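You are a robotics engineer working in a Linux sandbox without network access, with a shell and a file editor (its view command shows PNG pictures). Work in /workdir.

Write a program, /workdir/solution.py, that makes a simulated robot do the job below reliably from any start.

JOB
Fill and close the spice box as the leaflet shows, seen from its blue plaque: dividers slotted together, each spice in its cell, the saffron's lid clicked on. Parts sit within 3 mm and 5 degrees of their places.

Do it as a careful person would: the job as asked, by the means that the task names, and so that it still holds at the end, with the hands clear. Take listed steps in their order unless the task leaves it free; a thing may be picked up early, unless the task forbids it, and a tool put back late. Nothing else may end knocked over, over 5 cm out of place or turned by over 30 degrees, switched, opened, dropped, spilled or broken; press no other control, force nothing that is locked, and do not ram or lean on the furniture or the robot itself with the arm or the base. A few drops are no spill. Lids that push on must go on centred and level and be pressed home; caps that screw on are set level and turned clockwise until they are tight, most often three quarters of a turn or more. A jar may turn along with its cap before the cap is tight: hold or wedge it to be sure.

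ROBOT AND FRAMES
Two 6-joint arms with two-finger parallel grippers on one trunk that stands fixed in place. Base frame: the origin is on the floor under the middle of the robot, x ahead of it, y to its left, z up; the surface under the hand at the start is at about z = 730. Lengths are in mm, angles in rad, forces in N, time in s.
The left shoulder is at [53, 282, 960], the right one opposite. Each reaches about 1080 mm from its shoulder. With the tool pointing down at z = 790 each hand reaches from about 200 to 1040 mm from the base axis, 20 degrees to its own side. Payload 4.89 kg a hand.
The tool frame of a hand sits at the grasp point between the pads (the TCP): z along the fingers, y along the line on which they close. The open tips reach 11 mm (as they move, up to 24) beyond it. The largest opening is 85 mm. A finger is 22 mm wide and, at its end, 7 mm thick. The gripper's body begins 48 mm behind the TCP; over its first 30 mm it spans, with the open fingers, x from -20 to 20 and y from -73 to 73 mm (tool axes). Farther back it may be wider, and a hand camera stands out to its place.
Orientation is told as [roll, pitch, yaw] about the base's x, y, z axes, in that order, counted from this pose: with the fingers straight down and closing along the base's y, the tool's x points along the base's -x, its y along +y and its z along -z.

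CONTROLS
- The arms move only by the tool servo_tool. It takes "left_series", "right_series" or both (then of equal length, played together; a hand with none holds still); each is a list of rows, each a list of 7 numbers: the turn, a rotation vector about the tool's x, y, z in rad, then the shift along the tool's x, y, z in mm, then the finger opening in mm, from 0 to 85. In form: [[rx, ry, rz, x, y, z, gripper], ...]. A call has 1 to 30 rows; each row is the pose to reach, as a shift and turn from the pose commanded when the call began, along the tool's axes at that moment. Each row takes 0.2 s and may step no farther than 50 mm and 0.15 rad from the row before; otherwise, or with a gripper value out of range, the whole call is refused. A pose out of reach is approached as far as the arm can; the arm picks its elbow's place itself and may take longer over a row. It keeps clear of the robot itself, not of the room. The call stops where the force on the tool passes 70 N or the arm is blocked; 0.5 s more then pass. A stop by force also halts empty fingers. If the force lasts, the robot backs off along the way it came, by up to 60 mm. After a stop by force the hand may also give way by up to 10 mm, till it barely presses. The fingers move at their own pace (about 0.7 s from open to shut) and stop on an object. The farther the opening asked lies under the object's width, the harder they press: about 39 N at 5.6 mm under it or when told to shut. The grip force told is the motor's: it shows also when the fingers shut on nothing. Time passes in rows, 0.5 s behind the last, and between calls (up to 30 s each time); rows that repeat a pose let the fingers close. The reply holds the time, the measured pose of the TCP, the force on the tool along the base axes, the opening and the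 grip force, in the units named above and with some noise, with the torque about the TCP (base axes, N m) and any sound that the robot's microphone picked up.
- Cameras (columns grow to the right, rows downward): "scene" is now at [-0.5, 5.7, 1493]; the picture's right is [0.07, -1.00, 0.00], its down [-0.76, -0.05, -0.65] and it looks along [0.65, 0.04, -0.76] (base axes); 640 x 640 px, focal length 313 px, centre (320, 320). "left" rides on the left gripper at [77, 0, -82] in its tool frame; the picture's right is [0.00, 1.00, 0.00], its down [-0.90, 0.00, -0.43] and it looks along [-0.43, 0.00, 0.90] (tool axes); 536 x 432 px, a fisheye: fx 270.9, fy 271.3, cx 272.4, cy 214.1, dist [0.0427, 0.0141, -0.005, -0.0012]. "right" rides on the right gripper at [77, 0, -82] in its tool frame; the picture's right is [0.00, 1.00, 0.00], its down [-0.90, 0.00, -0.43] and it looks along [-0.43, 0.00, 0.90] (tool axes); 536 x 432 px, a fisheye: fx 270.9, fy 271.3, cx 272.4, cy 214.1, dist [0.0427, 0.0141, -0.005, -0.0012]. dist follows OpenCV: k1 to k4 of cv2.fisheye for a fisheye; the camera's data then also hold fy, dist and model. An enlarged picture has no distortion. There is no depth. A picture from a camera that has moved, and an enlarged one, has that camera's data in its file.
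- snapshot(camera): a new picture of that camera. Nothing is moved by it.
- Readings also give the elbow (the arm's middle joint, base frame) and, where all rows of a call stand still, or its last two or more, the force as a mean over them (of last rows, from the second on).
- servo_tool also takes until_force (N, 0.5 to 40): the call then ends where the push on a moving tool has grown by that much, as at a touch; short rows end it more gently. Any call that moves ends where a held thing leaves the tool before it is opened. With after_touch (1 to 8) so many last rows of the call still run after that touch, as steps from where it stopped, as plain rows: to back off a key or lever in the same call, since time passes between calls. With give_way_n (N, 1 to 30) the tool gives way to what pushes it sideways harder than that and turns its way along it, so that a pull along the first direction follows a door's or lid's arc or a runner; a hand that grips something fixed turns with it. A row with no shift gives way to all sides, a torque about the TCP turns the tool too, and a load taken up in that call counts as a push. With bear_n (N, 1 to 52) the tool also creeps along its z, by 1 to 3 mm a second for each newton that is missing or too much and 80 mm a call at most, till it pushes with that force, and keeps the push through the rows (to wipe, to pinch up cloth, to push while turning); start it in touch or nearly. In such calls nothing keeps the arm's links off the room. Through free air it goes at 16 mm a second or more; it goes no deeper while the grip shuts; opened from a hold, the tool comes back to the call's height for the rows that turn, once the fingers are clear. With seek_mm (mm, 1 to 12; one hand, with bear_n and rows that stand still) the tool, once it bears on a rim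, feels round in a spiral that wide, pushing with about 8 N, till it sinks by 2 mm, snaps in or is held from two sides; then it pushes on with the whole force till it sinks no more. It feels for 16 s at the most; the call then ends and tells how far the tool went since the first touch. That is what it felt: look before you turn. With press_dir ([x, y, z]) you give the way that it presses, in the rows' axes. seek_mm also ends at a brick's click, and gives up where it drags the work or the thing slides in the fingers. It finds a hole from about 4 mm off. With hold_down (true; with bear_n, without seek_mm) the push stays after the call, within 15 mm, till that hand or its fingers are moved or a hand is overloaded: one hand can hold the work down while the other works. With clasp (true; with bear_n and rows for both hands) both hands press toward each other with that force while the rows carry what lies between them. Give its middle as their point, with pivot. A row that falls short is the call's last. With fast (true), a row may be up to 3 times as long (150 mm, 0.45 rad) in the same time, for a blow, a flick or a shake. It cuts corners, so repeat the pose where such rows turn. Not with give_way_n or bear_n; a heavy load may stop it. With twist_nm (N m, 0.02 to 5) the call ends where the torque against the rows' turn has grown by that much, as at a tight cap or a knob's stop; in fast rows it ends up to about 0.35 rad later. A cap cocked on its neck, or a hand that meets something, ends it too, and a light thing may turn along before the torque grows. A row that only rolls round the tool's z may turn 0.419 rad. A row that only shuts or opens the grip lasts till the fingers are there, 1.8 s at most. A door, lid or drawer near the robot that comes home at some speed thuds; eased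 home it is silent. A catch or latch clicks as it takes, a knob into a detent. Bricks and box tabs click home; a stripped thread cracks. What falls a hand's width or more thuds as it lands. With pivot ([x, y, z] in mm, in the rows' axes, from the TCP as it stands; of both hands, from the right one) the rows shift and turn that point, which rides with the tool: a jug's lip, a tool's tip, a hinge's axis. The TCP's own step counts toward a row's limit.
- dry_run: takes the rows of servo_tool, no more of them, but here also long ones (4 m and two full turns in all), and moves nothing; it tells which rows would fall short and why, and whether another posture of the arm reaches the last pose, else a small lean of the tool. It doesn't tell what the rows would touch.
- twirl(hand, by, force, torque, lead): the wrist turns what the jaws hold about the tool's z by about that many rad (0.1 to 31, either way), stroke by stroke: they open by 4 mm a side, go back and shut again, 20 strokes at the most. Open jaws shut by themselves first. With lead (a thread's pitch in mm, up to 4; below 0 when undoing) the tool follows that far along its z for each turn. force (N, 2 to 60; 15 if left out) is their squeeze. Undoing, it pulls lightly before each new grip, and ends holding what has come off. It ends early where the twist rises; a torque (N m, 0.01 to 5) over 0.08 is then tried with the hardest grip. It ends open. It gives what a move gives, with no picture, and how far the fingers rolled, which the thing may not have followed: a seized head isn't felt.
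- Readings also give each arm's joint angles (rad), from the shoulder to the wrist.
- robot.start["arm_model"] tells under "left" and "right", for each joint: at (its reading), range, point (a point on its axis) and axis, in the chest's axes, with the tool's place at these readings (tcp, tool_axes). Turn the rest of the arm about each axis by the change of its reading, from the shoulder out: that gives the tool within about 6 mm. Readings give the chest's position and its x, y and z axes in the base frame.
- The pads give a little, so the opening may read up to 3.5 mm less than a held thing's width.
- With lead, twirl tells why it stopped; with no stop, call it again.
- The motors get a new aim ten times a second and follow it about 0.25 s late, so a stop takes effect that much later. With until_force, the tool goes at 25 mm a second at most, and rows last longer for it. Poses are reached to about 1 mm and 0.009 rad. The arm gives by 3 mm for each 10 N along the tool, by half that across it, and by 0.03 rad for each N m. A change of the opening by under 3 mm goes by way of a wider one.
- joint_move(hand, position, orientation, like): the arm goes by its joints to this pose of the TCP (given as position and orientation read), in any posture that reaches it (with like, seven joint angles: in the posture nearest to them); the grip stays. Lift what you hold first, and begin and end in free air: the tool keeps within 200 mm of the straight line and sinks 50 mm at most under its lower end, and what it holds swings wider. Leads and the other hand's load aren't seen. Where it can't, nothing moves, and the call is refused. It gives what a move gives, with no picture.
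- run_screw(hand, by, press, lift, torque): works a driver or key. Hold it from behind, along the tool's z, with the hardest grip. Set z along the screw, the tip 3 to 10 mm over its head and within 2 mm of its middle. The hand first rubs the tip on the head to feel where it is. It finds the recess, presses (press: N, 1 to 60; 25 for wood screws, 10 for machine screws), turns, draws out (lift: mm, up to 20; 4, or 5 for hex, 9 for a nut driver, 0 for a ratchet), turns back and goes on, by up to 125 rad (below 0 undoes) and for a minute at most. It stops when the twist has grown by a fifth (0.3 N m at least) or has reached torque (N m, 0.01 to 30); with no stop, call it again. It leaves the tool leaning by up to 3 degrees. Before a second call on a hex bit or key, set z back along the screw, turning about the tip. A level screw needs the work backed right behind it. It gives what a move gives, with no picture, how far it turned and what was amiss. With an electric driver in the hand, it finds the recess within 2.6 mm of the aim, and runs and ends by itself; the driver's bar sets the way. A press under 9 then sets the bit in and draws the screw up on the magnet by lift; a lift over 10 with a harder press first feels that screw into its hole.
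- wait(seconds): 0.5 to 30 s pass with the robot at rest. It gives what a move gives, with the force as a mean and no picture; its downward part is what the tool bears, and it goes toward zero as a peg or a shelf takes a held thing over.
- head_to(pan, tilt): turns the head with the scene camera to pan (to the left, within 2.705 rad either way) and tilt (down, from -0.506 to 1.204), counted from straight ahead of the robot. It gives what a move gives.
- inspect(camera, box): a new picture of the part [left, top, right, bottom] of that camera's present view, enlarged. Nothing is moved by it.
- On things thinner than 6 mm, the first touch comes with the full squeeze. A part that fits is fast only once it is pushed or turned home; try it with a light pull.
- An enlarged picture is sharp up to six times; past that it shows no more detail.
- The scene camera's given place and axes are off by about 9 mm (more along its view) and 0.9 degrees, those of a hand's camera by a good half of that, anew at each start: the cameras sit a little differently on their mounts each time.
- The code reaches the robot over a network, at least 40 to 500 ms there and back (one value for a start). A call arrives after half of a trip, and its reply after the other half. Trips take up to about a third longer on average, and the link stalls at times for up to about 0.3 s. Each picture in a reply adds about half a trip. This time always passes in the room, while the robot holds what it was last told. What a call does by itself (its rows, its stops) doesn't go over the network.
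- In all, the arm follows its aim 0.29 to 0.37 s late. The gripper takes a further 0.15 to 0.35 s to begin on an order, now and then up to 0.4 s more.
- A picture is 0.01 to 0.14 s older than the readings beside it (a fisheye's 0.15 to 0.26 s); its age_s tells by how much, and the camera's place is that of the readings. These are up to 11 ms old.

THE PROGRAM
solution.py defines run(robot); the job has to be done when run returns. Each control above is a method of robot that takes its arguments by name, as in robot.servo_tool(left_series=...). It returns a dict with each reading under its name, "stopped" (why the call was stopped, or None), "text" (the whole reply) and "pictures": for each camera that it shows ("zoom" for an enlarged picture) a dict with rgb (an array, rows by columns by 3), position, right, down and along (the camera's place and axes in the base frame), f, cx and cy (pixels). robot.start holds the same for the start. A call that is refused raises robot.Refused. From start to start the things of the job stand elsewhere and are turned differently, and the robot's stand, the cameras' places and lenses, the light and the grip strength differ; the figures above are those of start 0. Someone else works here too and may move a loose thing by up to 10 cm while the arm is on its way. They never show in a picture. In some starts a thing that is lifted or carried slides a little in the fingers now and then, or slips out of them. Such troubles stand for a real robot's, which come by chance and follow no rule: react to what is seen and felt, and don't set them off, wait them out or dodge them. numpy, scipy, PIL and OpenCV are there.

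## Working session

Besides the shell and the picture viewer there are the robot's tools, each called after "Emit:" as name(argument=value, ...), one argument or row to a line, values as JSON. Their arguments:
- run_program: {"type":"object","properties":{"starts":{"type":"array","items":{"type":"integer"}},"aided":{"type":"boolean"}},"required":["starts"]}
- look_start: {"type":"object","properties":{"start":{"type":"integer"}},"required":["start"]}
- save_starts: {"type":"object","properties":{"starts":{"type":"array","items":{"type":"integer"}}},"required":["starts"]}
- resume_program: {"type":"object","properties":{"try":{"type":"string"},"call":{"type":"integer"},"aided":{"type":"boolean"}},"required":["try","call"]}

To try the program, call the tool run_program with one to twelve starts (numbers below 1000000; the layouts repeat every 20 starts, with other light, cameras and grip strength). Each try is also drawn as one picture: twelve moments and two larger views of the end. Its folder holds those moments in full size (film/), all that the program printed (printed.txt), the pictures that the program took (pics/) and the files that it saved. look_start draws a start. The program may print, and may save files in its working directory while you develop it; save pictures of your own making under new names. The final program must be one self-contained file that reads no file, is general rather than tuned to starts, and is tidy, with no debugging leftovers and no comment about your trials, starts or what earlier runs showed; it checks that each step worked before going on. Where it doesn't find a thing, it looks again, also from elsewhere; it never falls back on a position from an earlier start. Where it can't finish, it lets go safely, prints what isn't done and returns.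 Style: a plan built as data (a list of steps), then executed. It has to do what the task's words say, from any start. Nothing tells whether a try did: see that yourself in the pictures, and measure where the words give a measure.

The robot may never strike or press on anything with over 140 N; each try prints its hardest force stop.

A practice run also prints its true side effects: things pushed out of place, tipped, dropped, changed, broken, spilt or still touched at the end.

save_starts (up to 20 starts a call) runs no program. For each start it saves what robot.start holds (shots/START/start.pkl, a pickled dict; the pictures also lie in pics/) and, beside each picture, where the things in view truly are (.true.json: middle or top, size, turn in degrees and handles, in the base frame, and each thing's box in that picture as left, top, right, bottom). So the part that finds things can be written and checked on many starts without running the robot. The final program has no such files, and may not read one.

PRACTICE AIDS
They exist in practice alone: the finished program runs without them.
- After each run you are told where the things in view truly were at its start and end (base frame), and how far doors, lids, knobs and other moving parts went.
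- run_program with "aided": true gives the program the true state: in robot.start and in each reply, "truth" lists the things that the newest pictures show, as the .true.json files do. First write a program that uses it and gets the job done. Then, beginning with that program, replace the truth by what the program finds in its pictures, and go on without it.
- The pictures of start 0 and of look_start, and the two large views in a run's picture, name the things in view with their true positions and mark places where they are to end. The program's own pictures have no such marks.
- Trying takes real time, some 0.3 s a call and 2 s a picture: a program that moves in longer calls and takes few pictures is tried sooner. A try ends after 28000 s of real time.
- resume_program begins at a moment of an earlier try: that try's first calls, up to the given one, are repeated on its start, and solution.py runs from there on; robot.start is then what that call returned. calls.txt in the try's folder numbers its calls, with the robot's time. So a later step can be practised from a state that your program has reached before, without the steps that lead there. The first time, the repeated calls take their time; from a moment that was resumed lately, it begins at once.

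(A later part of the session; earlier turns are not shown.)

```bash
cd /workdir && cat src/c_loose.py src/c_round.py
```

```text
# ---------------------------------------------------------------- finding a fallen divider

# A cuboid, or a cylinder round its third axis.  A divider's axes are: along it, through it, and toward its slots.
Block = namedtuple("Block", "middle axes half round", defaults=[False])
DIVIDER_SIZE = np.array([DIVIDER_HALF, DIVIDER_THICK / 2, DIVIDER_HIGH / 2])


def lattice(*steps):
    return np.stack(np.meshgrid(*steps, indexing="ij"), -1).reshape(-1, len(steps)).astype(float)


def clearance(points, blocks):
    """How far each point is from the nearest block; below zero inside of one."""
    gaps = np.full(points.shape[:-1], np.inf)
    for block in blocks:
        local = np.abs((points - block.middle) @ block.axes)
        if block.round:
            local[..., 0], local[..., 1] = np.hypot(local[..., 0], local[..., 1]), 0.0
        beyond = local - block.half
        gaps = np.minimum(gaps, np.linalg.norm(np.maximum(beyond, 0.0), axis=-1) + np.minimum(beyond.max(-1), 0.0))
    return gaps


def in_sight(eye, points, blocks):
    """Which points no block hides from an eye."""
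    free = np.ones(points.shape[:-1], bool)
    for block in blocks:
        start, way = (eye - block.middle) @ block.axes, (points - eye) @ block.axes + 1e-9
        middle, half = -start / way, (block.half - 0.5) / np.abs(way)
        free &= (middle - half).max(-1) > np.minimum((middle + half).min(-1), 0.99)
    return free


def divider_model():
    """Points on a divider's outer edges, on those of its slots and on its faces.

    Each comes with a tangent and with the normals of the two faces that meet there.
    """
    x, y, z = np.eye(3)
    length, thick, high = np.diag(DIVIDER_SIZE)
    outer, slots, faces = [], [], []
    for a, b in lattice((1, -1), (1, -1)):
        outer += [(step * x + a * thick + b * high, x, a * y, b * z) for step in np.linspace(-84, 84, 12)]
        outer += [(a * length + b * thick + step * z, z, a * x, b * y) for step in np.linspace(-11, 11, 6)]
        outer += [(a * length + step * y + b * high, y, a * x, b * z) for step in (-0.6, 0.6)]
        faces += [(a * step * x + b * high, x, b * z, b * z) for step in (12, 50, 75)]
        faces += [(a * step * x + b * thick + up * z, x, b * y, b * y) for step, up in lattice((12, 50, 75), (-9, 9))]
        for wall in (2.7, -2.7):
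            slots += [((a * GROOVE + wall) * x + b * thick + step * z, z, b * y, b * y) for step in (3, 7, 11)]
            slots += [((a * GROOVE + wall) * x + b * y + high, y, z, z)]
    return (np.moveaxis(part, 1, 0) for part in (outer, slots, faces))


OUTER_EDGES, SLOT_EDGES, FACE_SPOTS = divider_model()
DIVIDER_CORE = lattice((-80, -60, -42, -15, 15, 42, 60, 80), [0], np.linspace(-13, 13, 7))


class Search:
    """Enlarged views of one spot, in which to seek a part among the known blocks."""

    def __init__(self, views, blocks, material, blur=0.01):
        self.views, self.blocks, self.maps = views, list(blocks), {}
        for view in views:
            colour = cv2.GaussianBlur((view.rgb / view.white).astype(np.float32), (0, 0), 0.9)
            down, right = np.gradient(np.sqrt(colour), axis=(0, 1))
            xx, yy, xy = (cv2.GaussianBlur((a * b).sum(-1), (0, 0), blur)
                          for a, b in ((right, right), (down, down), (right, down)))
            energy = 0.5 * (xx + yy + cv2.dilate(xx + yy, np.ones((3, 3)))) + 3e-5
            pixels = np.moveaxis(np.indices(energy.shape)[::-1], 0, -1)
            layers = (view.sees(view.at + 200 * view.rays(pixels)), (yy - xx) / energy, -2 * xy / energy,
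                      material(*np.moveaxis(shade(colour), -1, 0)))
            self.maps[view] = np.stack(layers, -1).astype(np.float32)

    def evidence(self, view, points, along, blocks=()):
        """For each point: whether it is in sight, how well an edge shows and whether it is of the part's material."""
        pixel, maps = view.project(points), self.maps[view]
        u, v = np.moveaxis(unit(view.project(points + along) - pixel), -1, 0)
        column, row = np.moveaxis(np.clip(np.rint(pixel), 0, np.array(maps.shape[1::-1]) - 1).astype(int), -1, 0)
        seen, cosine, sine, material = np.moveaxis(maps[row, column], -1, 0)
        seen = seen * in_sight(view.at, points, blocks)
        return np.array([seen, seen * np.maximum(cosine * (u * u - v * v) + sine * 2 * u * v, 0) ** 2, seen * material])

    def near(self, block):
        """The blocks that may touch or hide a part."""
        return [other for other in self.blocks if clearance(block.middle, [other]) < block.half[0] + 30]

    def polish(self, block, spread):
        """The best of many poses around a part's, with its rating; spread: in shifts and turns along its axes."""
        blocks = [other for other in self.near(block) if other.half.max() > 20]
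        random = np.random.default_rng(0)
        for scale in (1.0, 0.7, 0.4, 0.2):
            steps = np.insert(random.normal(size=(70, 6)), 0, 0.0, 0) * scale * spread
            middles, axes = block.middle + steps[:, :3] @ block.axes.T, block.axes @ turn(steps[:, 3:])
            ratings = self.rate(middles, axes, blocks)
            block = block._replace(middle=middles[ratings.argmax()], axes=axes[ratings.argmax()])
        return ratings.max(), block


class DividerSearch(Search):
    def __init__(self, views, blocks, is_pale):
        def wood(red, yellow, light):
            return (yellow > 0.16) & (yellow > red - 0.02) if is_pale else (yellow < 0.27) & (light < -0.6)

        super().__init__(views, blocks, wood)

    def shares(self, middles, axes, model, blocks):
        points, along, *faces = np.einsum("nij,kpj->knpi", axes, model)
        points = points + middles[:, None]
        facing = {view: (unit(view.at - points) * faces).sum(-1).max(0) > 0.05 for view in self.views}
        seen, edge, wood = sum(self.evidence(view, points, along, blocks) * facing[view] for view in self.views).sum(-1)
        return np.array([edge, wood]) / (seen + 0.25 * model.shape[1])

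    def rate(self, middles, axes, blocks=()):
        """How well each of some poses fits the views; blocks: what may hide a part of the divider."""
        edges = self.shares(middles, axes, OUTER_EDGES, blocks)[0]
        slots = [self.shares(middles, axes * way, SLOT_EDGES, blocks)[0] for way in (1, [1, -1, -1])]
        marks, wood = self.shares(middles, axes, FACE_SPOTS, blocks)
        core = np.einsum("nij,pj->npi", axes, DIVIDER_CORE) + middles[:, None]
        overlap = np.maximum(1.0 - clearance(core, self.near(Block(middles[0], axes[0], DIVIDER_SIZE))), 0.0).mean(1)
        return (edges + 0.4 * np.abs(slots[0] - slots[1]) - 0.3 * marks) * ramp(wood, 0.2, 0.7) - overlap

    def slots_up(self, block):
        """A divider's pose with its third axis toward the slots."""
        both = np.array([block.axes, block.axes * [1, -1, -1]])
        ratings = self.shares(np.array([block.middle] * 2), both, SLOT_EDGES, self.near(block))[0]
        dbg('   slots', ratings)
        return block._replace(axes=both[ratings.argmax()])

    def lines(self, place, reach):
        """The clearest long edges near a place that lie on no known block, as middles and tangents."""
        ends = []
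        walls = [block._replace(half=block.half + 1.5) for block in self.blocks if block.half[2] > 20 > block.half[0]]
        segments = [(view, segment_rays(view, walls)) for view in self.views]
        for (one, rays), (other, crossing) in combinations(segments, 2):
            planes, crossing = (unit(np.cross(part[:, 0], part[:, 1])) for part in (rays, crossing))
            i, j = np.nonzero(np.abs(planes @ crossing.T) < 0.97)
            depth = (crossing[j] @ (other.at - one.at))[:, None] / np.einsum("nek,nk->ne", rays[i], crossing[j])
            ends.append(one.at + depth[..., None] * rays[i])
        ends = np.concatenate(ends)
        middles, along = ends.mean(1), unit(ends[:, 1] - ends[:, 0])
        likely = ((np.abs(ends[..., 2] - TABLE - 45) < 45).all(1) & (np.abs(along[:, 2]) < 0.55)
                  & (np.linalg.norm(middles - place, axis=1) < reach + 50) & (clearance(middles, self.blocks) > 1.5))
        along = along[likely]
        points = middles[likely, None] + np.arange(-160, 161, 5)[:, None] * along[:, None]
        seen, edge, _ = np.stack([self.evidence(view, points, along[:, None]) for view in self.views], 1)
        profile = np.sort(edge, 0)[1:].sum(0) / np.maximum(seen.sum(0) - 1, 2)
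        within = np.linalg.norm(points - place, axis=-1) < reach
        windows = uniform_filter1d(profile, 35, axis=1, mode="constant") * within
        middles, lines = points[np.arange(len(points)), windows.argmax(1)], []
        for k in np.argsort(-windows.max(1))[:800]:
            tips = middles[k] + np.outer((-80, 80), along[k])
            if all(np.linalg.norm(np.cross(tips - middle, tangent), axis=1).max() > 2.0 for middle, tangent in lines):
                lines.append((middles[k], along[k]))
            if len(lines) == 50:
                break
        return lines

    def divider_along(self, point, along):
        """The best of the poses that have one long edge on a line, with its rating."""
        aside = unit(np.cross(UP, along))
        rolls = turn(np.radians(np.arange(0, 360, 5))[:, None] * along)
        axes = np.tile(rolls @ np.stack([along, aside, np.cross(along, aside)], 1), (2, 1, 1))
        corners = np.repeat([(0, 1, 1), (0, -1, 1)], len(rolls), 0) * DIVIDER_SIZE
        middles = point + np.einsum("nij,nj->ni", axes, corners)
        best = self.rate(middles, axes).argmax()
        return self.slide(Block(middles[best], axes[best], DIVIDER_SIZE))

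    def slide(self, block):
        """The best of a divider's poses when shifted along its length, with its rating."""
        middles = block.middle + np.arange(-30, 30, 1.0)[:, None] * block.axes[:, 0]
        ratings = self.rate(middles, np.tile(block.axes, (len(middles), 1, 1)))
        return ratings.max(), block._replace(middle=middles[ratings.argmax()])

    def follow(self, block):
        """A divider that has stayed nearly upright and near its place, with its rating."""
        spread = (2, 1.5, 0.3, 0.1, 0.003, 0.01)
        stayed = self.polish(block, spread)
        slid = self.polish(self.slide(stayed[1])[1], spread)
        return slid if slid[0] > stayed[0] + 0.03 else stayed

    def find(self, place, reach, hint=None):
        """The likeliest divider within reach of a place, however it lies, and its rating."""
        guesses = sorted((self.divider_along(*line) for line in self.lines(place, reach)), key=lambda pair: -pair[0])
        best = -1.0, None
        for guess in [guess for _, guess in guesses[:8]] + [hint] * (hint is not None):
            rating, block = self.polish(guess, (1.5, 1.0, 1.0, 0.08, 0.01, 0.01))
            block, share = fit_loose(self.views, block)
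            dbg('   fallen', rating, share, block.middle, block.axes[:, 2])
            best = max(best, ((rating + share) / 2, block), key=lambda pair: pair[0])
        return best


def segment_rays(view, walls):
    """The rays to both ends of each long straight edge in an enlarged view, but for those on some walls."""
    detector = cv2.createLineSegmentDetector(quant=1.0)
    found = [detector.detect(np.clip(260 * np.sqrt(view.rgb[..., k] / view.white[k]), 0, 255).astype(np.uint8))[0]
             for k in (0, 2)]
    ends = np.concatenate([np.zeros((0, 1, 4))] + [part for part in found if part is not None]).reshape(-1, 2, 2)
    rays = view.rays(ends[np.linalg.norm(ends[:, 0] - ends[:, 1], axis=1) > 30])
    on_table = view.at + rays * (TABLE - view.at[2]) / np.minimum(rays[..., 2:], -0.1)
    return rays[in_sight(view.at, np.linspace(on_table[:, 0], on_table[:, 1], 5), walls).sum(0) > 1]


def fit_loose(views, guess, reach=1.2):
    """A divider in any pose near a guess, and the share of its outline that shows."""
    def placed(change):
        return Block(guess.middle + change[:3], turn(change[3:]) @ guess.axes, DIVIDER_SIZE)

    def outline(view, change):
        middle, axes, *_ = placed(change)
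        points, along, *faces = OUTER_EDGES @ axes.T
        sight = unit(view.at - middle - points)
        facing = (sight * faces).sum(-1) > 0
        return middle + points, along, np.cross(along, sight) * (facing[0] ^ facing[1])[:, None]

    passes = ((reach, any_change, 0.02), DIVIDER_PASSES[1])
    change, marks = fit_outline(views, outline, np.zeros(6), passes, lambda change: change * [0.1, 0.1, 0.1, 3, 3, 3])
    return placed(change), support(marks)


def box_blocks(box):
    axes, foot = turn(box[2] * UP), at_height(box, TABLE)
    blocks = [Block(foot, axes, np.array([BOX_HALF, BOX_HALF, BOX_FLOOR - TABLE]))]
    for side, (outer, top) in product(range(4), ((BOX_HALF, BOX_WALL), (LIP_HALF, BOX_TOP))):
        turned = turn(side * np.pi / 2 * UP) @ axes
        blocks.append(Block(foot + turned[:, 0] * (outer + BOX_INSIDE) / 2, turned,
                            np.array([(outer - BOX_INSIDE) / 2, outer, top - TABLE])))
    return blocks


def rack_blocks(rack):
    """The two combs of the rack: their backs and their teeth."""
    axes, foot = turn(rack[2] * UP), at_height(rack, TABLE)
    teeth = lattice(np.arange(-1.5, 2) * RACK_PITCH, (-6.1, 6.1)).sum(1)
    return [Block(foot + axes @ (across, along, 0), axes, np.array(half))
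            for along in (-60, 60) for across, half in [(0, (54, 10, 5))] + [(k, (2.5, 10, 15)) for k in teeth]]


GROUND = Block(np.array([0, 0, TABLE - 100]), np.eye(3), np.array([2000, 2000, 100]))


def standing(top):
    """An upright divider, from the x, y, z and yaw of its top."""
    return Block(top[:3] - DIVIDER_HIGH / 2 * UP, turn(top[3] * UP), DIVIDER_SIZE)


# ---------------------------------------------------------------- planning to take up a fallen divider

# flat: the fingers take it by its two long edges; along: how far from its middle; direct: fit to go into the box
Grip = namedtuple("Grip", "place axes opening flat along direct")
DIVIDER_SECTION = lattice([0], (-1, 0, 1), np.linspace(-1, 1, 13)) * DIVIDER_SIZE


def gripper_shape(opening):
    """Points all over the fingers and the front of the gripper, in the tool's frame."""
    across, side, share, back = lattice(np.linspace(-1, 1, 5), (-1, 1), (0, 0.5, 1),
                                        (0, 4, 8, 11, 17, 22, 28, 34, 41, 45, 56, 72, 100)).T
    thick = np.interp(back, (8, 11, 17, 41, 45, 72), (7.3, 11, 13.3, 14, 28, 44))
    return np.stack([across * np.interp(back, (41, 45, 72, 100), (11, 15, 20, 38)),
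                     side * (opening / 2 + share * thick), fingertip(opening) - back], 1)


def facing_ahead(along, fingers):
    """The tool's axes for fingers that point one way and close across a line."""
    along = along * -np.sign(along[0] + 1e-6)
    return np.stack([along, np.cross(fingers, along), fingers], 1)


def possible_grips(divider, blocks):
    """The grips that have room, each with its merit.  The divider's third axis points to its proper top."""
    length, through, top = divider.axes.T
    blocks = [block for block in blocks if clearance(divider.middle, [block]) < 160]
    upright = unit(UP - length * length[2])
    for (flat, normal), share in product(((False, top), (True, through * np.sign(through[2]))), (0.0, 0.5, 1.0)):
        fingers = -unit(normal + share * (upright - normal))
        if fingers[2] > -0.64 or -fingers @ normal < (0.96 if flat else 0.5) or normal[2] < 0.5:
            continue
        axes = facing_ahead(length, fingers)
        _, aside, ahead = (DIVIDER_SECTION @ divider.axes.T @ axes).T
        first = ahead.reshape(3, -1)[:, [0, -1]].min(0).max() if flat else ahead.min()
        for depth, gaps, along in product((10, 6.5, 4) if flat else (23, 16, 11), lattice((5, 2), (5, 2)),
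                                          lattice((0, 10, 28, 46, 62, 74, 83, 88, 93), (-1, 1)).prod(1)[1:]):
            tip = first + depth
            low, high = aside[ahead < tip + 2].min() - gaps[0], aside[ahead < tip + 2].max() + gaps[1]
            place = divider.middle + axes @ (along, (low + high) / 2, tip - fingertip(high - low))
            points = place + gripper_shape(high - low) @ axes.T
            room = min(clearance(points, blocks[1:]).min(), points[:, 2].min() - TABLE + 2)
            if room > 1.0 and (flat or abs(along) < 12 or depth < 20):
                direct = not flat and abs(along) < 12 and depth > 12
                merit = (2 * min(room, 4) + 0.4 * gaps.sum() + 0.3 * depth - 0.04 * abs(along) + 12 * direct
                         + 12 * fingers[2] ** 2 + (share - 9 if flat else -4 * share))
                yield merit, Grip(place, axes, high - low, flat, along, direct)


def possible_pushes(divider, blocks):
    """How the shut fingers can push a divider to where it is easier to grip: merit, tool's axes, start and end."""
    blocks = [block for block in blocks if clearance(divider.middle, [block]) < 200]
    length = unit(divider.axes[:, 0] * [1, 1, 0])
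    axes, across = facing_ahead(length, -UP), np.cross(UP, length)
    body = (DIVIDER_SECTION + lattice(np.linspace(-1, 1, 25), [0], [0])[:, None] * DIVIDER_SIZE) @ divider.axes.T
    shape = gripper_shape(0.0) @ axes.T + fingertip(0.0) * UP
    for sign, (way, beside, half, front) in product((1, -1), ((across, length, 9, 7), (length, across, 5, 11))):
        local = body.reshape(-1, 3) @ np.stack([sign * way, beside, UP], 1)
        firsts = []
        for z, aside in lattice(np.arange(TABLE + 1.5, TABLE + 70, 2) - divider.middle[2], np.arange(-12, 13, 3)):
            met = local[(np.abs(local[:, 1] - aside) < half) & (np.abs(local[:, 2] - z - 11) < 9), 0]
            if (met < local[:, 0].min() + 6).sum() >= 3:
                firsts.append(divider.middle + z * UP + aside * beside + (met.min() - front) * sign * way)
        for distance in (15, 20, 30, 45, 65):
            moved = divider._replace(middle=divider.middle + distance * sign * way)
            if not firsts or clearance(moved.middle + DIVIDER_CORE @ moved.axes.T, blocks).min() < 0:
                break
            paths = np.array(firsts)[:, None] + np.linspace(front - 16, distance, 6)[:, None] * sign * way
            rooms = np.array([min(clearance(path[:, None] + shape, blocks[1:]).min(), 4.0) for path in paths])
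            off_middle = np.linalg.norm(paths[:, 0] - at_height(divider.middle, TABLE - 200), axis=1)
            best = (rooms - 0.01 * off_middle).argmax()
            if rooms[best] > 1.0:
                helps = max((merit for merit, _ in possible_grips(moved, blocks)), default=0.0)
                yield helps + 3 * rooms[best] - 0.1 * distance, axes, *(paths[best, [0, -1]] + fingertip(0.0) * UP)

# ---------------------------------------------------------------- finding a fallen cup or cap

def disc_block(top, disc):
    """An upright cup or cap.  Its third axis points to its top."""
    return Block(top[:3] - disc.high / 2 * UP, np.eye(3), np.array([disc.wide, disc.wide, disc.high]) / 2, True)


def cylinder_outline(eye, middles, axes, half, count):
    """The points and tangents of those edges of cylinders that show from an eye; count: how many to a rim."""
    sight = unit(eye - middles)
    ends = axes[..., 2] * np.where((axes[..., 2] * sight).sum(-1, keepdims=True) < 0, -1, 1)
    aside = unit(np.cross(ends, sight))
    frames = np.stack([aside, np.cross(aside, ends), ends], -2)
    rim = np.array([heading(angle) + UP for angle in (np.arange(count) + 0.5) * 2 * np.pi / count])
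    rims = np.concatenate([rim, rim[:count // 2] - 2 * UP])
    sides = lattice((1, -1), [0], np.linspace(-1, 1, int(count * half[2] / 100) + 3)[1:-1])
    points, along = np.concatenate([rims, sides]), np.concatenate([np.cross(UP, rims), 0 * sides + UP])
    return middles[..., None, :] + points * half @ frames, along @ frames


def resting_poses(place, reach, blocks, half):
    """The middles and axes with which a cylinder can lie on some upright blocks."""
    grid, rim = Grid(place, reach + 36, TABLE, 2.0), 18
    heights = np.full(grid.points.shape[:2], TABLE)
    for block in blocks:
        covered = clearance(grid.points + (block.middle[2] - TABLE) * UP, [block]) < 0
        heights = np.maximum(heights, covered * (block.middle[2] + block.half[2]))
    rings = ((0.35, -1), (0.7, -1), (1, -1), (1, -0.5), (1, 0), (1, 0.5), (1, 1))
    body = np.array([r * heading(k * np.pi / 12) + z * UP for r, z in rings for k in range(24)]) * (half - 2)
    middles, poses = grid.points[rim:-rim:2, rim:-rim:2], []
    for tilt in np.radians(np.arange(0, 91, 15)):
        for azimuth in np.linspace(0, np.pi if tilt > 1.5 else 2 * np.pi, int(20 * np.sin(tilt)) + 1, False):
            axes = turn(azimuth * UP) @ turn([0, tilt, 0])
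            rest = np.max([np.roll(heights, (-round(x / 2), -round(y / 2)), (0, 1))[rim:-rim:2, rim:-rim:2] - z
                           for x, y, z in body @ axes.T if z < 8], 0)
            stable = (rest > TABLE + 1 - (body @ axes[2]).min()) | (not 0.1 < tilt < 1.5)
            poses.append(((middles + (rest[..., None] + 2 - TABLE) * UP)[stable], np.tile(axes, (stable.sum(), 1, 1))))
    return map(np.concatenate, zip(*poses))


def settled(block, floor):
    """A cylinder that seems to stand or lie nearly flat on a floor does so exactly."""
    axis = block.axes[:, 2]
    for level, z in ((unit(axis * UP), floor + block.half[2]), (unit(axis * [1, 1, 0]), floor + block.half[0])):
        if level @ axis > 0.988 and abs(z - block.middle[2]) < 8:
            return block._replace(middle=at_height(block.middle, z), axes=turn(np.cross(axis, level)) @ block.axes)
    return block


class DiscSearch(Search):
    def __init__(self, views, blocks, disc, blur=0.01):
        def material(red, yellow, light):
            """The cap is orange; a cup shows its spice or mirrors the room, and is unlike the box's dark wood."""
            if disc is DISCS["cap"]:
                return (red > 0.4) & (yellow > 0.35)
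            return (red < 0.15) | (light > -0.9) | (np.hypot(red - disc.shade[0], yellow - disc.shade[1]) < 0.15)

        super().__init__(views, blocks, material, blur)
        self.disc, self.half = disc, disc_block(UP, disc).half

    def rate(self, middles, axes, blocks=(), count=24):
        """How well each of some poses fits the views; blocks: what may hide a part of it."""
        edges = faces = 0.0
        for view in self.views:
            points, along = cylinder_outline(view.at, middles, axes, self.half, count)
            sight = unit(view.at - middles)[:, None]
            across = 0.999 * (unit(np.cross(along, sight)) * unit(np.cross(axes[:, None, :, 2], sight))).sum(-1) ** 2
            edges = edges + np.einsum("knp,wnp->kwn", self.evidence(view, points, along, blocks), [across, 1 - across])
            faces = faces + self.evidence(view, 0.6 * points[:, ::3] + 0.4 * middles[:, None], UP, blocks).sum(-1)
        return np.sqrt((edges[1] / (edges[0] + count / 2)).prod(0)) * ramp(faces[2] / (faces[0] + 1), 0.2, 0.6)

    def guesses(self, place, reach):
        """The likeliest poses within reach of a place, with their ratings, the best first."""
        middles, axes = resting_poses(place, reach, self.blocks, self.half)
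        for views, count, kept in ((self.views[1::2], 6, 40000), (self.views, 12, 4000)):
            rough = DiscSearch(views, [], self.disc, blur=1.5)
            ratings = [rough.rate(middles[k:k + 5000], axes[k:k + 5000], (), count) for k in range(0, len(axes), 5000)]
            best = np.argsort(-np.concatenate(ratings))[:kept]
            middles, axes = middles[best], axes[best]
        found = []
        while len(middles) and len(found) < reach / 5:
            found.append(self.polish(Block(middles[0], axes[0], self.half, True), (2, 2, 2, 0.1, 0.1, 0)))
            unlike = (np.linalg.norm(middles - middles[0], axis=1) > 7) | (np.abs(axes[:, :, 2] @ axes[0, :, 2]) < 0.9)
            middles, axes = middles[unlike], axes[unlike]
        found.sort(key=lambda pair: -pair[0])
        return [(rating, block) for k, (rating, block) in enumerate(found)
                if clearance(block.middle, [other for _, other in found[:k]]) > 5]

    def fit(self, guess):
        """The exact pose near a guess, and the share of its outline that shows."""
        def placed(change):
            return guess._replace(middle=guess.middle + change[:3], axes=guess.axes @ turn([*change[3:], 0.0]))

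        def outline(view, change):
            block = placed(change)
            points, along = cylinder_outline(view.at, block.middle, block.axes, self.half, 48)
            return points, along, np.cross(along, unit(view.at - points)) * clear[view][:, None]

        clear = {view: in_sight(view.at, cylinder_outline(view.at, guess.middle, guess.axes, self.half, 48)[0],
                                self.near(guess)) for view in self.views}
        change, marks = fit_outline(self.views, outline, np.zeros(5), ((2.0, any_change, 0.02), DIVIDER_PASSES[1]))
        return support(marks), placed(change)

    def spice_shows(self, block, way):
        """How much one end of a cup looks more like its spice than like steel; zero if it is hidden."""
        points = block.middle + (lattice(*[np.linspace(-0.5, 0.5, 7)] * 2, [way]) * self.half) @ block.axes.T
        seen = shade(np.concatenate([view.colours(points)[
            view.sees(points) & in_sight(view.at, points, self.near(block))
            & (unit(view.at - points) @ block.axes[:, 2] * way > 0.25)] for view in self.views]))
        dbg('   end', way, len(seen), len(seen) and (np.median(seen, 0), seen.std(0)))
        return (shade_gap(seen, STEEL) - shade_gap(seen, self.disc.shade)).sum() / (len(seen) + 20)

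    def top_first(self, block, hint):
        """A pose with its third axis toward the spice; hint: where that is thought to be.  The cap's is upward."""
        odds = block.axes[2, 2]
        if self.disc is not DISCS["cap"]:
            odds = self.spice_shows(block, 1) - self.spice_shows(block, -1) + 0.2 * hint @ block.axes[:, 2]
        dbg('   odds', odds)
        return block._replace(axes=block.axes * (1 if odds > 0 else [1, -1, -1]))


# ---------------------------------------------------------------- planning to stand up a cup or the cap

# width: where the fingers meet it; pitch: the tool's, when it is set down
Turning = namedtuple("Turning", "goal opening width pitch")
CAMERA_SHAPE = CAMERA_AT + 24 * lattice(*[(-1, 0, 1)] * 3)
WRIST_SHAPE = np.array([50 * heading(k * np.pi / 4) - back * UP for k in range(8) for back in (110, 140, 170, 200)])


def hand_points(goal, opening):
    return goal[:3] + np.concatenate([gripper_shape(opening), CAMERA_SHAPE, WRIST_SHAPE]) @ tool_axes(*goal[3:]).T


def landing_merit(half, tilt, before):
    """The worth of letting go of a cylinder at some tilt: it may rock upright, lie down or stay upside down."""
    if tilt < np.arctan2(half[0], half[2]) - 0.14:
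        return 30 - 12 * tilt
    if abs(tilt - np.pi / 2) < 0.55:
        return 10 * (before > 2.0) - 12 * abs(tilt - np.pi / 2)
    return -20 - 12 * (np.pi - tilt)


def possible_turnings(block, blocks, bearing):
    """The grips across a cylinder or on its ends that have room, and how to tilt it then; each with its merit."""
    axis, (across_it, _, lengthwise) = block.axes[:, 2], 2 * block.half
    side = np.array([heading(k * np.pi / 30) + z * UP for k in range(60) for z in np.linspace(-1, 1, 17)])
    side = side * block.half @ block.axes.T
    ways = [(k * np.pi / 8, across_it) for k in range(0, 16, 1 if abs(axis[2]) > 0.99 else 8)]
    ways += [(np.pi / 2, lengthwise), (-np.pi / 2, lengthwise)] * int(abs(axis[2]) < 0.2)
    blocks = [other._replace(half=other.half - 1.5 * other.round) for other in blocks[1:]
              if clearance(block.middle, [other]) < 200]
    for (angle, width), pitch in product(ways, (-0.4, -0.2, 0.0, 0.3, 0.6)):
        yaw = bearing + np.clip(wrap(np.arctan2(axis[1], axis[0]) + angle - bearing), -2.9, 2.9)
        axes = tool_axes(yaw, pitch)
        worth, end = max((landing_merit(block.half, np.arccos(tool_axes(yaw, end)[2] @ axes.T @ axis * 0.9999),
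                                        np.arccos(axis[2] * 0.9999)) - 4 * abs(end), end)
                         for end in np.arange(-0.3, 0.91, 0.1))
        across, aside, ahead = (side @ axes).T
        for shift, tip in lattice((0, -9, 9, -18, 18), (14, 8, 3, -3, -7, -11, -15)):
            met = (np.abs(across - shift) < 11) & (np.abs(ahead - tip + 17) < 13) & (np.abs(aside) > width / 2 - 0.3)
            bite = np.hypot(np.ptp(across[met]), np.ptp(ahead[met])) if met.any() else 0.0
            for opening in width + np.array([22, 12, 6, 2]) if bite > 9 else ():
                goal = pose(block.middle + axes @ (shift, 0, tip - fingertip(width)), yaw, pitch)
                points = np.concatenate([hand_points(goal, opening), hand_points(goal, width)])
                room = min(clearance(points, blocks).min(), points[:, 2].min() - TABLE)
                if room > 0.8:
                    yield (worth + 1.5 * min(room, 5) + 2 * np.log(opening - width) + 0.4 * min(bite, 20) + 0.1 * tip
                           - 0.1 * abs(shift) - 3 * abs(pitch) - abs(yaw - bearing)), Turning(goal, opening, width, end)
                if room > 4:
                    break
```

```bash
cd /workdir && cat src/d_hand.py && sed -n 1,380p src/e_job.py
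```

```text
# ---------------------------------------------------------------- the hands

ARM_LENGTH, WRIST_LINK, WRIST_ASIDE, TOOL_LENGTH = 817.0, 100.0, 134.0, 242.0


class Trouble(Exception):
    """A step did not come out as it should."""


def pose(place, yaw, pitch=0.0, roll=0.0):
    return np.array([*place[:3], yaw, pitch, roll], float)


def pose_of(place, axes):
    return pose(place, *Rotation.from_matrix(axes @ TOOL_DOWN).as_euler("xyz")[::-1])


def drawn_back(start, distance):
    """A pose that lies so far back along the fingers."""
    return shifted(start, *-distance * tool_axes(*start[3:])[:, 2])


def shifted(start, x=0.0, y=0.0, z=0.0):
    return start + [x, y, z, 0, 0, 0]


class Hand:
    """One arm.  A pose is (x, y, z, yaw, pitch, roll), in the frame that its camera measures in."""

    def __init__(self, robot, side):
        self.robot, self.side = robot, side
        self.lens = robot.start["pictures"][side]
        self.shoulder = np.add(robot.start["chest position"], robot.start["arm_model"][side]["point"][0])
        self.mount, self.offset = np.zeros(7), np.zeros(3)
        self.held_width, self.sounds = 0.0, []
        self.note(robot.start)
        self.ordered, self.grip = self.reading.copy(), min(self.opening, 85.0)

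    def note(self, reply):
        self.reply = reply
        self.reading = np.array([*reply[f"{self.side}_position"], *reply[f"{self.side}_orientation"][::-1]])
        self.opening = reply[f"{self.side}_width"]
        self.torque = reply[f"{self.side}_wrist_torque"] @ tool_axes(*self.reading[3:])
        self.sounds.append(str(reply.get("heard")))

    @property
    def at(self):
        return shifted(self.reading, *self.offset)

    @property
    def aim(self):
        return shifted(self.ordered, *self.offset)

    def bearing(self, place):
        """The heading from the shoulder to a place."""
        return float(np.arctan2(place[1] - self.shoulder[1], place[0] - self.shoulder[0]))

    def slack(self, goal):
        """How much farther the arm could stretch at a pose."""
        fingers = tool_axes(*goal[3:])[:, 2]
        wrist = goal[:3] - TOOL_LENGTH * fingers
        skew = np.arcsin(min(WRIST_ASIDE / apart(wrist, self.shoulder), 1.0))
        plane = self.bearing(wrist) + np.sign(self.shoulder[1]) * skew
        joint = wrist - WRIST_LINK * unit(np.cross(fingers, heading(plane + np.pi / 2))) - self.shoulder
        return ARM_LENGTH - float(np.hypot(joint @ heading(plane), joint[2]))

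    def lookout(self, place, height, yaw, pitch):
        """The pose that puts the camera at a height over a place, or as near to that as it reaches."""
        for back in range(0, 600, 15):
            lean = min(pitch, 0.3 - np.arctan2(back, height - TABLE))
            eye = at_height(place, height) - back * heading(self.bearing(place))
            goal = pose(eye - tool_axes(yaw, lean) @ CAMERA_AT, yaw, lean)
            if self.slack(goal) > 15:
                break
        return goal

    def series(self, poses):
        """The argument of a call that leads through some poses."""
        start = self.aim
        axes = tool_axes(*start[3:])
        rows = [[*turn_vector(axes.T @ tool_axes(*step[3:])), *(step[:3] - start[:3]) @ axes, self.grip]
                for step in poses]
        return {f"{self.side}_series": np.array(rows).tolist()}

    def reaches(self, first, *others):
        """Whether the arm could go through some poses, from where it is."""
        return "short" not in self.robot.dry_run(**self.series([*np.linspace(self.aim, first, 5)[1:], *others]))["text"]

    def play(self, poses, grip=None, **options):
        """Run through poses, one to a row; gives why the call was stopped, or None."""
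        self.grip = self.grip if grip is None else grip
        path = np.array([self.ordered] + [shifted(step, *-self.offset) for step in poses])
        self.note(self.robot.servo_tool(**self.series(poses), **options))
        stopped = self.reply["stopped"]
        self.ordered = path[-1]
        if stopped:
            fine = np.linspace(path[:-1], path[1:], 21).reshape(-1, 6)
            self.ordered = fine[np.linalg.norm((fine - self.reading) * [1, 1, 1, 100, 100, 100], axis=1).argmin()]
        elif "bear_n" in options:
            self.ordered = self.ordered.copy()
            self.ordered[2] = self.reading[2]
        slipped = "left the tool" in (stopped or "") or self.opening < self.held_width / 2
        if slipped or np.linalg.norm((self.ordered - self.reading) * [1, 1, 1, 100, 100, 100]) > 6:
            self.ordered = self.reading.copy()
        dbg('   play', self.side, len(poses), options, stopped and (stopped[:17] + ' touch' if 'as much as' in stopped else stopped), self.at, round(self.reply[self.side + '_contact_force'][2], 1), round(self.torque[1], 2), self.opening, sound(self.reply))
        if slipped:
            self.held_width = 0.0
            raise Trouble("the part slipped out of the fingers")
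        return stopped

    def line(self, goal, step, grip=None, rest=3, **options):
        """Go straight to a pose in rows of at most step mm, then rest; gives why it stopped, or None."""
        start = self.aim
        count = max(np.linalg.norm(goal[:3] - start[:3]) / step, np.linalg.norm(goal[3:] - start[3:]) / 0.13)
        shares = np.linspace(0, 1, int(count) + 2)[1:]
        if step > 10 and len(shares) > 1:
            shares = np.concatenate([[shares[0] / 3], shares[:-1], [1 - shares[0] / 3, 1.0]])
        poses = [start + share * (goal - start) for share in shares] + [goal] * rest
        size = 30 if np.abs(goal[3:] - start[3:]).sum() < 2.8 else 20
        for first in range(0, len(poses), size):
            stopped = self.play(poses[first:first + size], grip, **options)
            if stopped:
                return stopped
        return None

    def move(self, goal, step=40.0, grip=None, rest=3):
        """Go through free air to a pose."""
        for _ in range(2):
            stopped = self.line(goal, step, grip, rest)
            if not stopped and np.linalg.norm(self.at[:3] - goal[:3]) < 8:
                return
            if stopped or np.linalg.norm(self.reply[f"{self.side}_contact_force"]) > 12:
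                break
        raise Trouble(f"the {self.side} hand did not get to its place ({stopped})")

    def settle(self, goal):
        """Take out the small error that a move leaves."""
        for _ in range(2):
            error = goal - self.at
            if np.abs(error * [1, 1, 0.3, 110, 60, 60]).max() < 0.65:
                break
            self.play([self.aim + 0.8 * error] * 3)

    def touch(self, goal, force, step):
        """Go towards a pose until something pushes back; tells whether it did."""
        stopped = self.line(goal, step, rest=0, until_force=force)
        if stopped and "as much as was asked" not in stopped:
            raise Trouble(f"the {self.side} hand was stopped ({stopped})")
        return bool(stopped)

    def rise(self, z, step=25.0):
        if self.aim[2] < z - 2:
            self.move(pose(at_height(self.aim, z), *self.aim[3:]), step, rest=0)

    def travel(self, goal, clear, step=40.0, grip=None):
        """Go to a pose, crossing over at no less than the clear height."""
        self.rise(clear)
        if goal[2] < clear - 2:
            self.move(pose(at_height(goal, clear), *goal[3:]), step, grip, rest=0)
        self.move(goal, step, grip)

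    def approach(self, goal, grip=None):
        """Go straight to a pose, feeling the way over the last stretch; tells whether it got there."""
        way = goal - self.aim
        share = 1.0 - 130.0 / max(np.linalg.norm(way[:3]), 1.0)
        if share > 0.1 or np.abs(way[3:]).max() > 0.2 or grip not in (None, self.grip):
            self.move(pose(self.aim[:3] + max(share, 0.0) * way[:3], *goal[3:]), grip=grip, rest=0)
        if self.touch(goal, 4, 5):
            return False
        self.move(goal, 5, rest=1)
        return True

    def set_grip(self, opening):
        self.held_width = 0.0
        self.play([self.aim] * 5, opening)

    def grasp(self, width):
        """Shut the fingers on a part of this width."""
        self.set_grip(0.0)
        if abs(self.opening - width) > min(3.5, width / 2):
            raise Trouble(f"the fingers shut to {self.opening:.0f} mm, not {width:.0f} mm")
        self.held_width = self.opening

    def release(self):
        self.set_grip(min(self.opening + 11.0, 85.0))

    def feel(self, top, force):
        """Press on a spot from above with the shut fingertips; gives its height."""
        over = pose(top + (fingertip(0.0) + 16) * UP, self.aim[3])
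        self.travel(over, over[2], 20)
        self.set_grip(0.0)
        met = self.touch(shifted(over, z=-23), 3, 1)
        if met and self.at[2] < over[2] - 11:
            self.touch(shifted(self.aim, z=-4 - 0.3 * force), force - 3, 1)
        height = self.at[2] - fingertip(0.0)
        self.rise(over[2])
        return height

    def look(self, around=None):
        """A picture: the whole view, or the part that holds the given points, enlarged."""
        if around is None:
            picture = self.robot.snapshot(camera=self.side)["pictures"][self.side]
        else:
            axes = tool_axes(*self.reading[3:])
            right, down, along = (axes @ CAMERA_AXES).T
            blind = View({**self.lens, "position": self.reading[:3] + axes @ CAMERA_AT,
                          "right": right, "down": down, "along": along}, self.opening, self.mount)
            pixels = blind.project(np.reshape(around, (-1, 3)))
            size = np.array(self.lens["rgb"].shape[1::-1])
            low = np.clip(pixels.min(0) - 8, 0, size - 60)
            high = np.clip(pixels.max(0) + 8, low + 50, size - 1)
            picture = self.robot.inspect(camera=self.side, box=[int(v) for v in (*low, *high)])["pictures"]["zoom"]
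        view = View(picture, self.opening, self.mount)
        gap = view.tool_at - self.reading[:3] - self.offset
        if np.linalg.norm(gap) < 3:
            self.offset = self.offset + 0.25 * gap
        return view


def cube(middle, half):
    return np.asarray(middle[:3]) + np.array(np.meshgrid(*[[-1, 1]] * 3)).T.reshape(-1, 3) * half


# ---------------------------------------------------------------- knowing where things are

CLEAR = TABLE + 130.0
NEAR = 450.0  # short of this x the robot's body may be in the arm's way
BACK = 700.0  # the leaflets stand beyond this x
PARKED = {"left": pose((470, 470, 1060), 0.0), "right": pose((470, -450, 1060), 0.0)}
SURVEY_HEIGHT, SURVEY_LIMIT = TABLE + 400.0, 790.0
SURVEY_SHIFTS = ((0, 0), (-50, 70), (-25, -70), (60, 30), (-90, -30))  # other standpoints for each try
SPICE_SPOTS = {
    "left": ((360, 130), (510, 180), (650, 130), (780, 170)),
    "right": ((350, -80), (500, -50), (650, -80), (780, -50), (770, -300), (600, -330), (430, -300))}
CALIBRATION_VIEWS = (  # the camera's shift ahead and its height over the box, the tool's yaw and pitch
    (0, 260, 0.0, 0.3), (0, 230, 1.45, 0.3), (0, 300, 0.7, 0.0), (-85, 250, 0.0, -0.2),
    (0, 190, -0.6, 0.2), (0, 230, -1.45, 0.3))
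STANDPOINTS = (  # around a spot: the camera's shift along and across the tool's heading, and the tool's pitch
    (-70, -130, 0.0), (10, -65, 0.2), (-100, 0, 0.0), (10, 65, 0.2), (-70, 130, 0.0))
MOUNT_SPREAD = np.array([6, 6, 6, 0.012, 0.012, 0.012, 3])


class Job:
    """The two hands and all that is known about the parts."""

    def __init__(self, robot):
        self.left, self.right = Hand(robot, "left"), Hand(robot, "right")
        self.busy = self.right
        self.attempt = 0
        self.box = self.rack = None  # x, y and yaw
        self.lid_home = None  # where the lid lay at first, told like the places
        self.places = {}  # for each part, where the middle of its top last was: x, y, z and yaw
        self.table = []  # places where things have stood on the table
        self.fallen = {}  # for each cup that has fallen over, where its top is thought to point
        self.barred = []  # grips that met something on the way down, as poses
        self.taken = None  # the name of the part in hand, and the pose in which it was gripped

    def use(self, hand):
        if hand is not self.busy:
            park(self.busy)
        self.busy = hand
        return hand

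    def in_box(self, ahead, left, z):
        """A place in the box, as told from its plaque."""
        return at_height(self.box, z) + turn(self.box[2] * UP) @ [ahead, left, 0.0]

    def blocks(self, dividers, but=None):
        """The ground, the box with its first so many dividers, the rack, the lid and all known discs but one."""
        lid = self.places["lid"]
        return [GROUND, *box_blocks(self.box), *rack_blocks(self.rack),
                *(standing(in_grooves(self, slot)) for slot in range(dividers)),
                Block(at_height(lid, TABLE), turn(lid[3] * UP), np.array([LID_HALF, LID_HALF, LID_HIGH])),
                *(disc_block(top, DISCS[name]) for name, top in self.places.items() if name in DISCS and name != but)]

    def room_at(self, point, place, strangers):
        """How far a point is from whatever stands around the part at a place."""
        def from_block(middle, yaw, half):
            local = ((point - at_height(middle, 0.0)) @ turn(yaw * UP))[:2]
            return np.linalg.norm(np.maximum(np.abs(local) - half, 0.0))

        lid, discs = self.places["lid"], [self.places[name] for name in DISCS if name in self.places]
        gaps = [apart(point, other) - CUP_WIDE / 2 for other in discs + strangers if apart(other, place) > 30]
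        gaps += [from_block(lid, lid[3], LID_HALF), from_block(self.rack, self.rack[2], (65, DIVIDER_HALF))]
        if apart(place, self.box) > BOX_HALF:
            gaps.append(from_block(self.box, self.box[2], BOX_HALF))
        return min(gaps)


def needed(found, what):
    if found is None:
        raise Trouble(f"{what} is not to be seen")
    return found


def park(hand):
    lacking = 15 - hand.slack(pose(at_height(hand.aim, TABLE + 250), *hand.aim[3:]))
    if lacking > 0:
        hand.rise(CLEAR)
        hand.move(shifted(hand.aim, *-(1.5 * lacking + 10) * heading(hand.bearing(hand.aim))), rest=0)
    hand.travel(PARKED[hand.side], TABLE + 250, grip=85.0)


def look_from(hand, place, height, yaw=0.0, pitch=0.1, around=None):
    hand.travel(hand.lookout(place, height, yaw, pitch), CLEAR, grip=None if hand.held_width else 85.0)
    return hand.look(around)


def scan(job, hand, spots):
    """Pictures from high over some spots."""
    views = []
    for spot in np.add(spots, SURVEY_SHIFTS[job.attempt % len(SURVEY_SHIFTS)]):
        spot[0] = min(spot[0], SURVEY_LIMIT)
        pitch = np.interp(spot[0], [400, SURVEY_LIMIT], [0.2, 0.0])
        views.append(look_from(job.use(hand), spot, SURVEY_HEIGHT, 0.0, pitch))
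    return views


def look_around(job, hand, middle, yaw, radius):
    """Enlarged pictures from several sides of all that lies within a radius."""
    job.use(hand)
    views, height = [], TABLE + 220 + 15 * (job.attempt % 3)
    ring = middle + np.array([radius * heading(k * np.pi / 6) for k in range(12)])
    farthest = max(BACK, *(place[0] - 90 for place in (job.lid_home, *job.table)))
    for along, across, pitch in STANDPOINTS:
        eye = middle + turn(yaw * UP) @ (along, across, 0)
        eye[0] = min(eye[0], farthest)
        while eye[0] < NEAR and not hand.reaches(hand.lookout(eye, height, yaw, pitch)):
            eye[0] += 40
        views.append(look_from(hand, eye, height, yaw, pitch, ring))
    return views


def find_box(job):
    views = scan(job, job.left, ((450, 120), (640, 120)))
    job.box = needed(find_square(views, (600, 90), (300, 250), glass=False), "the box")


def find_plaque(job, hand, views, box):
    """The box with its yaw told from the plaque, which is sought from more sides if it does not show."""
    for shift in ((0, -230), (0, 230), (-180, 0), (230, 0)):
        if face_plaque(views, box) is None:
            views = views + scan(job, hand, [np.clip(box[:2] + shift, (350, -230), (SURVEY_LIMIT, 260))])
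    return needed(face_plaque(views, box), "the blue plaque")


def calibrate(job, side):
    """Find how a camera sits on its hand, from several views of the box, and find the plaque."""
    hand = job.use(getattr(job, side))
    if job.attempt:
        job.box = needed(find_square(scan(job, hand, [job.box[:2]]), job.box, 250, glass=False), "the box")
    views = [look_from(hand, job.box + [ahead, 0, 0], BOX_WALL + height, yaw, pitch)
             for ahead, height, yaw, pitch in CALIBRATION_VIEWS]
    box = needed(find_square(views[:1], job.box, 120), "the box")

    def fit(start, gap, passes, weight):
        def outline(view, values):
            view.set_mount(values[3:])
            return square_outline(view, at_height(values, TABLE), turn(values[2] * UP), BOX_PROFILE, gap)

        return fit_outline(views, outline, start, passes, lambda values: weight * values[3:] / MOUNT_SPREAD)

    values, _ = fit([*box, *hand.mount], 0.0, ((15.0, off_wood, 0.08),) + WOOD_PASSES[:2], 1.0)
    values[:3] = find_plaque(job, hand, views, values[:3])
    values, marks = fit(values, PLAQUE_HALF + 8, WOOD_PASSES[2:], 0.3)
    dbg('calibrate', hand.side, values, [round(support([m]), 2) for m in marks])
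    if min(support([mark]) for mark in marks) < 0.55:
        raise Trouble("the views of the box do not agree")
    hand.offset = hand.offset + (hand.mount[6] - values[9]) * UP
    job.box, hand.mount = values[:3], values[3:]


def find_rack_and_lid(job):
    views = scan(job, job.left, ((450, 300), (620, 300), (780, 300)))
    job.rack = needed(find_rack(views, (570, 340), (220, 200)), "the rack")
    x, y, yaw = needed(find_square(views, (820, 330), 250, glass=True), "the lid")
    job.lid_home = np.array([x, y, TABLE + LID_HIGH, yaw])
    job.places["lid"] = job.lid_home.copy()
    dbg('survey', job.rack, job.places['lid'])


def note_discs(job, views, names, middle, half, lifts=(0.0,)):
    """Seek upright cups or the cap in a region, so much higher than the table; notes them and gives their names."""
    circles, found = {}, set()
    for name, lift in product(names, lifts):
        disc = DISCS[name]
        kind = (TABLE + disc.high + lift, disc.radius)
        if name not in found:
            if kind not in circles:
                circles[kind] = round_places(views, middle, half, *kind)
            top = find_disc(views, circles[kind], disc)
            dbg('noted', name, top)
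            if top is not None:
                job.places[name] = np.append(top, 0.0)
                found.add(name)
    return found


def find_spices(job, names=tuple(DISCS)):
    """Look over the whole table; what is missed here is sought again when its turn comes."""
    hands = sorted((job.left, job.right), key=lambda hand: hand is not job.busy)
    views = [view for hand in hands for view in scan(job, hand, SPICE_SPOTS[hand.side])]
    found = note_discs(job, views, names, (640, -70), (450, 430))
    job.table = job.table or [at_height(place, TABLE) for place in (job.box, job.rack, *job.places.values())]
    return found


def sight_disc(view, guess, disc, reach):
    """A cup or the cap within reach of a guess, from one view; or None."""
    circles = round_places([view], guess, reach, guess[2], disc.radius)
    top = find_disc([view], circles, disc)
    return at_height(top, guess[2]) if top is not None and apart(top, guess) < reach else None


def measure_disc(hand, guess, name):
    """Where exactly a cup or the cap is that should be close below the camera."""
    disc = DISCS[name]
    top = centre_disc(hand.look(cube(guess, [disc.radius + 8, disc.radius + 8, 0])), guess, disc, 7)
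    if top is None or not has_shade(disc_shade([hand.look()], top), disc):
        raise Trouble(f"the {name} is not where it should be")
    return top


def sight_box(job, hand, view):
    """Measure the box anew, from higher up if it is not where it was; tells whether it still is there."""
    box = fit_box(view, job.box)
    stayed = box is not None and apart(box, job.box) < 6
    if not stayed:
        views = scan(job, hand, job.box[:2] + [(-90, 0), (0, 0)])
        rough = needed(find_square(views, job.box, 130), "the box")
        box = needed(fit_box(views[1], find_plaque(job, hand, views, rough)), "the box")
        for place in job.places.values():
            if apart(place, job.box) < BOX_HALF:
                shift = turn((box[2] - job.box[2]) * UP) @ (place[:3] - at_height(job.box, 0.0))
                place[:] = [*(at_height(box, 0.0) + shift), place[3] + box[2] - job.box[2]]
    job.box = box
    return stayed


def look_at_box(job, hand):
    """Measure the box anew from over its middle."""
    for _ in range(3):
        if sight_box(job, hand, look_from(hand, job.box, BOX_WALL + 250, 0.0, 0.15)):
            return
    raise Trouble("the box does not stay in one place")


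# ---------------------------------------------------------------- moving the parts

# How a part goes into its place.  depth: how far it goes in; slack: how far short it may seem to stop,
# having slid in the fingers; force and torque: what tells that it has caught; wiggle and swing: the remedy.
Fit = namedtuple("Fit", "depth slack force torque wiggle swing")
DIVIDER_FIT = Fit(DIVIDER_HIGH, 11.0, 1.0, 0.065, 0.7, 0.006)
CUP_FIT = Fit(CUP_HIGH, 12.0, 3.0, np.inf, 1.5, 0.0)
CAP_FIT = Fit(CAP_HIGH - CAP_OVER, 6.8, 3.0, np.inf, 1.0, 0.0)
LID_FIT = Fit(BOX_TOP - BOX_WALL, 1.8, 2.0, np.inf, 1.0, 0.006)
PUT_BACK = Fit(30.0, 8.0, 2.0, np.inf, 0.8, 0.0)
SLIP_LAG = 70.0  # how far the hand travels on before the loss of a part shows


def met_something(job, grip):
    job.barred.append(grip)
    return Trouble("the hand met something on its way down")


def take(job, name, goal, width, part, axes):
    """Lower the open fingers over a part and grip it; gives how it is held."""
    hand = job.busy
    hand.settle(pose(at_height(goal, hand.aim[2]), *goal[3:]))
    if hand.touch(pose(at_height(hand.aim, goal[2]), *hand.aim[3:]), 4, 4) and hand.at[2] > goal[2] + 2.5:
        raise met_something(job, goal)
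    return hold(job, hand, name, width, part, axes)


def hold(job, hand, name, width, part, axes):
    """Shut the fingers on a part; gives its place and axes in the tool's frame."""
    hand.grasp(width)
    job.busy, job.taken = hand, (name, hand.aim)
    tool = tool_axes(*hand.at[3:])
    dbg('held', name, (part - hand.at[:3]) @ tool)
    return (part - hand.at[:3]) @ tool * [1, 0, 1], tool.T @ axes


def tool_for(held, place, yaw):
    """The tool's pose that brings a held part level to a place and a yaw."""
    tool = turn(yaw * UP) @ held[1].T
    goal = pose_of(place - tool @ held[0], tool)
    goal[3] = yaw + wrap(goal[3] - yaw)
    return goal


def hover(job, goal, z):
    """Measure the box from over its middle, with a part in hand; gives its goal, which follows the box."""
    hand = job.busy
    for _ in range(3):
        carry(hand, pose(at_height(job.box, z), *goal()[3:]))
        if sight_box(job, hand, hand.look()):
            return goal()
    raise Trouble("the box does not stay in one place")


def carry(hand, goal):
    """Move sideways and turn only at the nearer end of the way, clear of what stands at the back."""
    hand.rise(goal[2])
    near, far = sorted((hand.aim, goal), key=lambda end: end[0])
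    if far[0] > max(BACK, near[0] + 30):
        hand.move(pose((near[0], far[1], hand.aim[2]), *far[3:]), 25, rest=0)
    hand.move(goal, 25)


def work_in(hand, goal, fit):
    """Lower a held part into its place; where it catches, aim better or wiggle it."""
    start = shifted(goal, z=fit.depth + 10)
    hand.travel(start, hand.aim[2], 15)
    hand.settle(start)
    base = hand.aim

    def down(z, force, step):
        return hand.aim[2] > goal[2] + z and hand.touch(pose(at_height(base, goal[2] + z), *base[3:]), force, step)

    def hangs():
        """Whether one end of the part rests on something."""
        return abs(hand.torque[1]) > fit.torque

    caught = np.inf
    for attempt in range(8):
        if hand.at[2] < caught - 2 and not (attempt and hangs()):
            down(fit.depth - 4, fit.force, 1) or hangs() or down(6, 4, 2) or down(-6, 4, 1)
        caught = hand.at[2]
        dbg('depth', hand.at[2] - goal[2], 'off', hand.at - goal)
        if caught < goal[2] + fit.slack:
            return
        level = pose(at_height(base, hand.aim[2]), *base[3:])
        if attempt % 2 == 0 and caught > goal[2] + fit.depth - 1 and apart(hand.at, goal) > 1.0:
            base[:2] += 0.8 * (goal - hand.at)[:2]
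            hand.play([shifted(level, z=2), *[pose(at_height(base, level[2] + 2), *base[3:])] * 3])
            caught = np.inf
            continue
        radius = fit.wiggle * (1 + 0.4 * attempt)
        hand.play([level + [*(radius * heading(k * np.pi / 3))[:2], 0, fit.swing * np.sin(k * 0.7), 0, 0]
                   for k in range(12)] + [level] * 2, bear_n=fit.force)
    raise Trouble("it does not go in")


def leave(job, top, yaw=0.0):
    """Let go of the part in hand, which stands at this place now."""
    job.busy.release()
    job.places[job.taken[0]] = np.array([*top, yaw])
    job.taken = None


def withdraw(hand):
    """Open a hand that is not parked, draw it back along its fingers and park it."""
    if apart(hand.at, PARKED[hand.side]) > 20:
        hand.release()
        hand.move(drawn_back(hand.aim, 70), 10, rest=0)
        park(hand)


def let_go(job):
    """After trouble: put back what is still held, open the fingers and lift them clear."""
    hand, taken, job.taken = job.busy, job.taken, None
    withdraw(job.left if hand is job.right else job.right)
    if taken and hand.held_width:
        origin = taken[1]
        try:
            carry(hand, shifted(origin, z=70))
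            work_in(hand, origin, PUT_BACK)
            hand.touch(pose(at_height(hand.aim, TABLE), *hand.aim[3:]), 2, 2)
        except Trouble as trouble:
            print(f"  putting it back: {trouble}")
    if taken and apart(hand.at, taken[1]) > 5:
        way = hand.at - taken[1]
        share = max(1 - SLIP_LAG / apart(hand.at, taken[1]), 0.0)
        job.places[taken[0]][[0, 1, 3]] += share * way[[0, 1, 3]]
    hand.release()
    hand.move(drawn_back(hand.aim, 30), 10, rest=0)
    hand.rise(CLEAR + 20)


# ---------------------------------------------------------------- the dividers

DIVIDERS = ("far dark divider", "near dark divider", "left pale divider", "right pale divider")  # as in the rack
SURE = 0.58  # a rating that leaves no doubt about a find
MEETING = np.array([(505, 0, TABLE + 135), (540, 220, TABLE + 135)])  # the corners of the room for a hand-over


def in_rack(job, slot):
    """The x, y, z and yaw of a divider's top in its slot of the rack."""
    top = at_height(job.rack, RACK_TOP) + (slot - 1.5) * RACK_PITCH * heading(job.rack[2])
    return np.array([*top, wrap(job.rack[2] + np.pi / 2, np.pi)])


def follow_rack(job, slot, top):
    """Correct the rack's place by a divider that has been measured in it."""
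    job.rack[2] += wrap(top[3] - in_rack(job, slot)[3], np.pi)
    job.rack[:2] += (top - in_rack(job, slot))[:2]


def in_grooves(job, slot):
    """The x, y, z and yaw of its top in the box: the dark ones run along the plaque's side, the pale ones across."""
    ahead, left, yaw = ((GROOVE, 0, np.pi / 2), (-GROOVE, 0, np.pi / 2), (0, GROOVE, 0), (0, -GROOVE, 0))[slot]
    return np.array([*job.in_box(ahead, left, BOX_TOP), wrap(job.box[2] + yaw, np.pi)])
```

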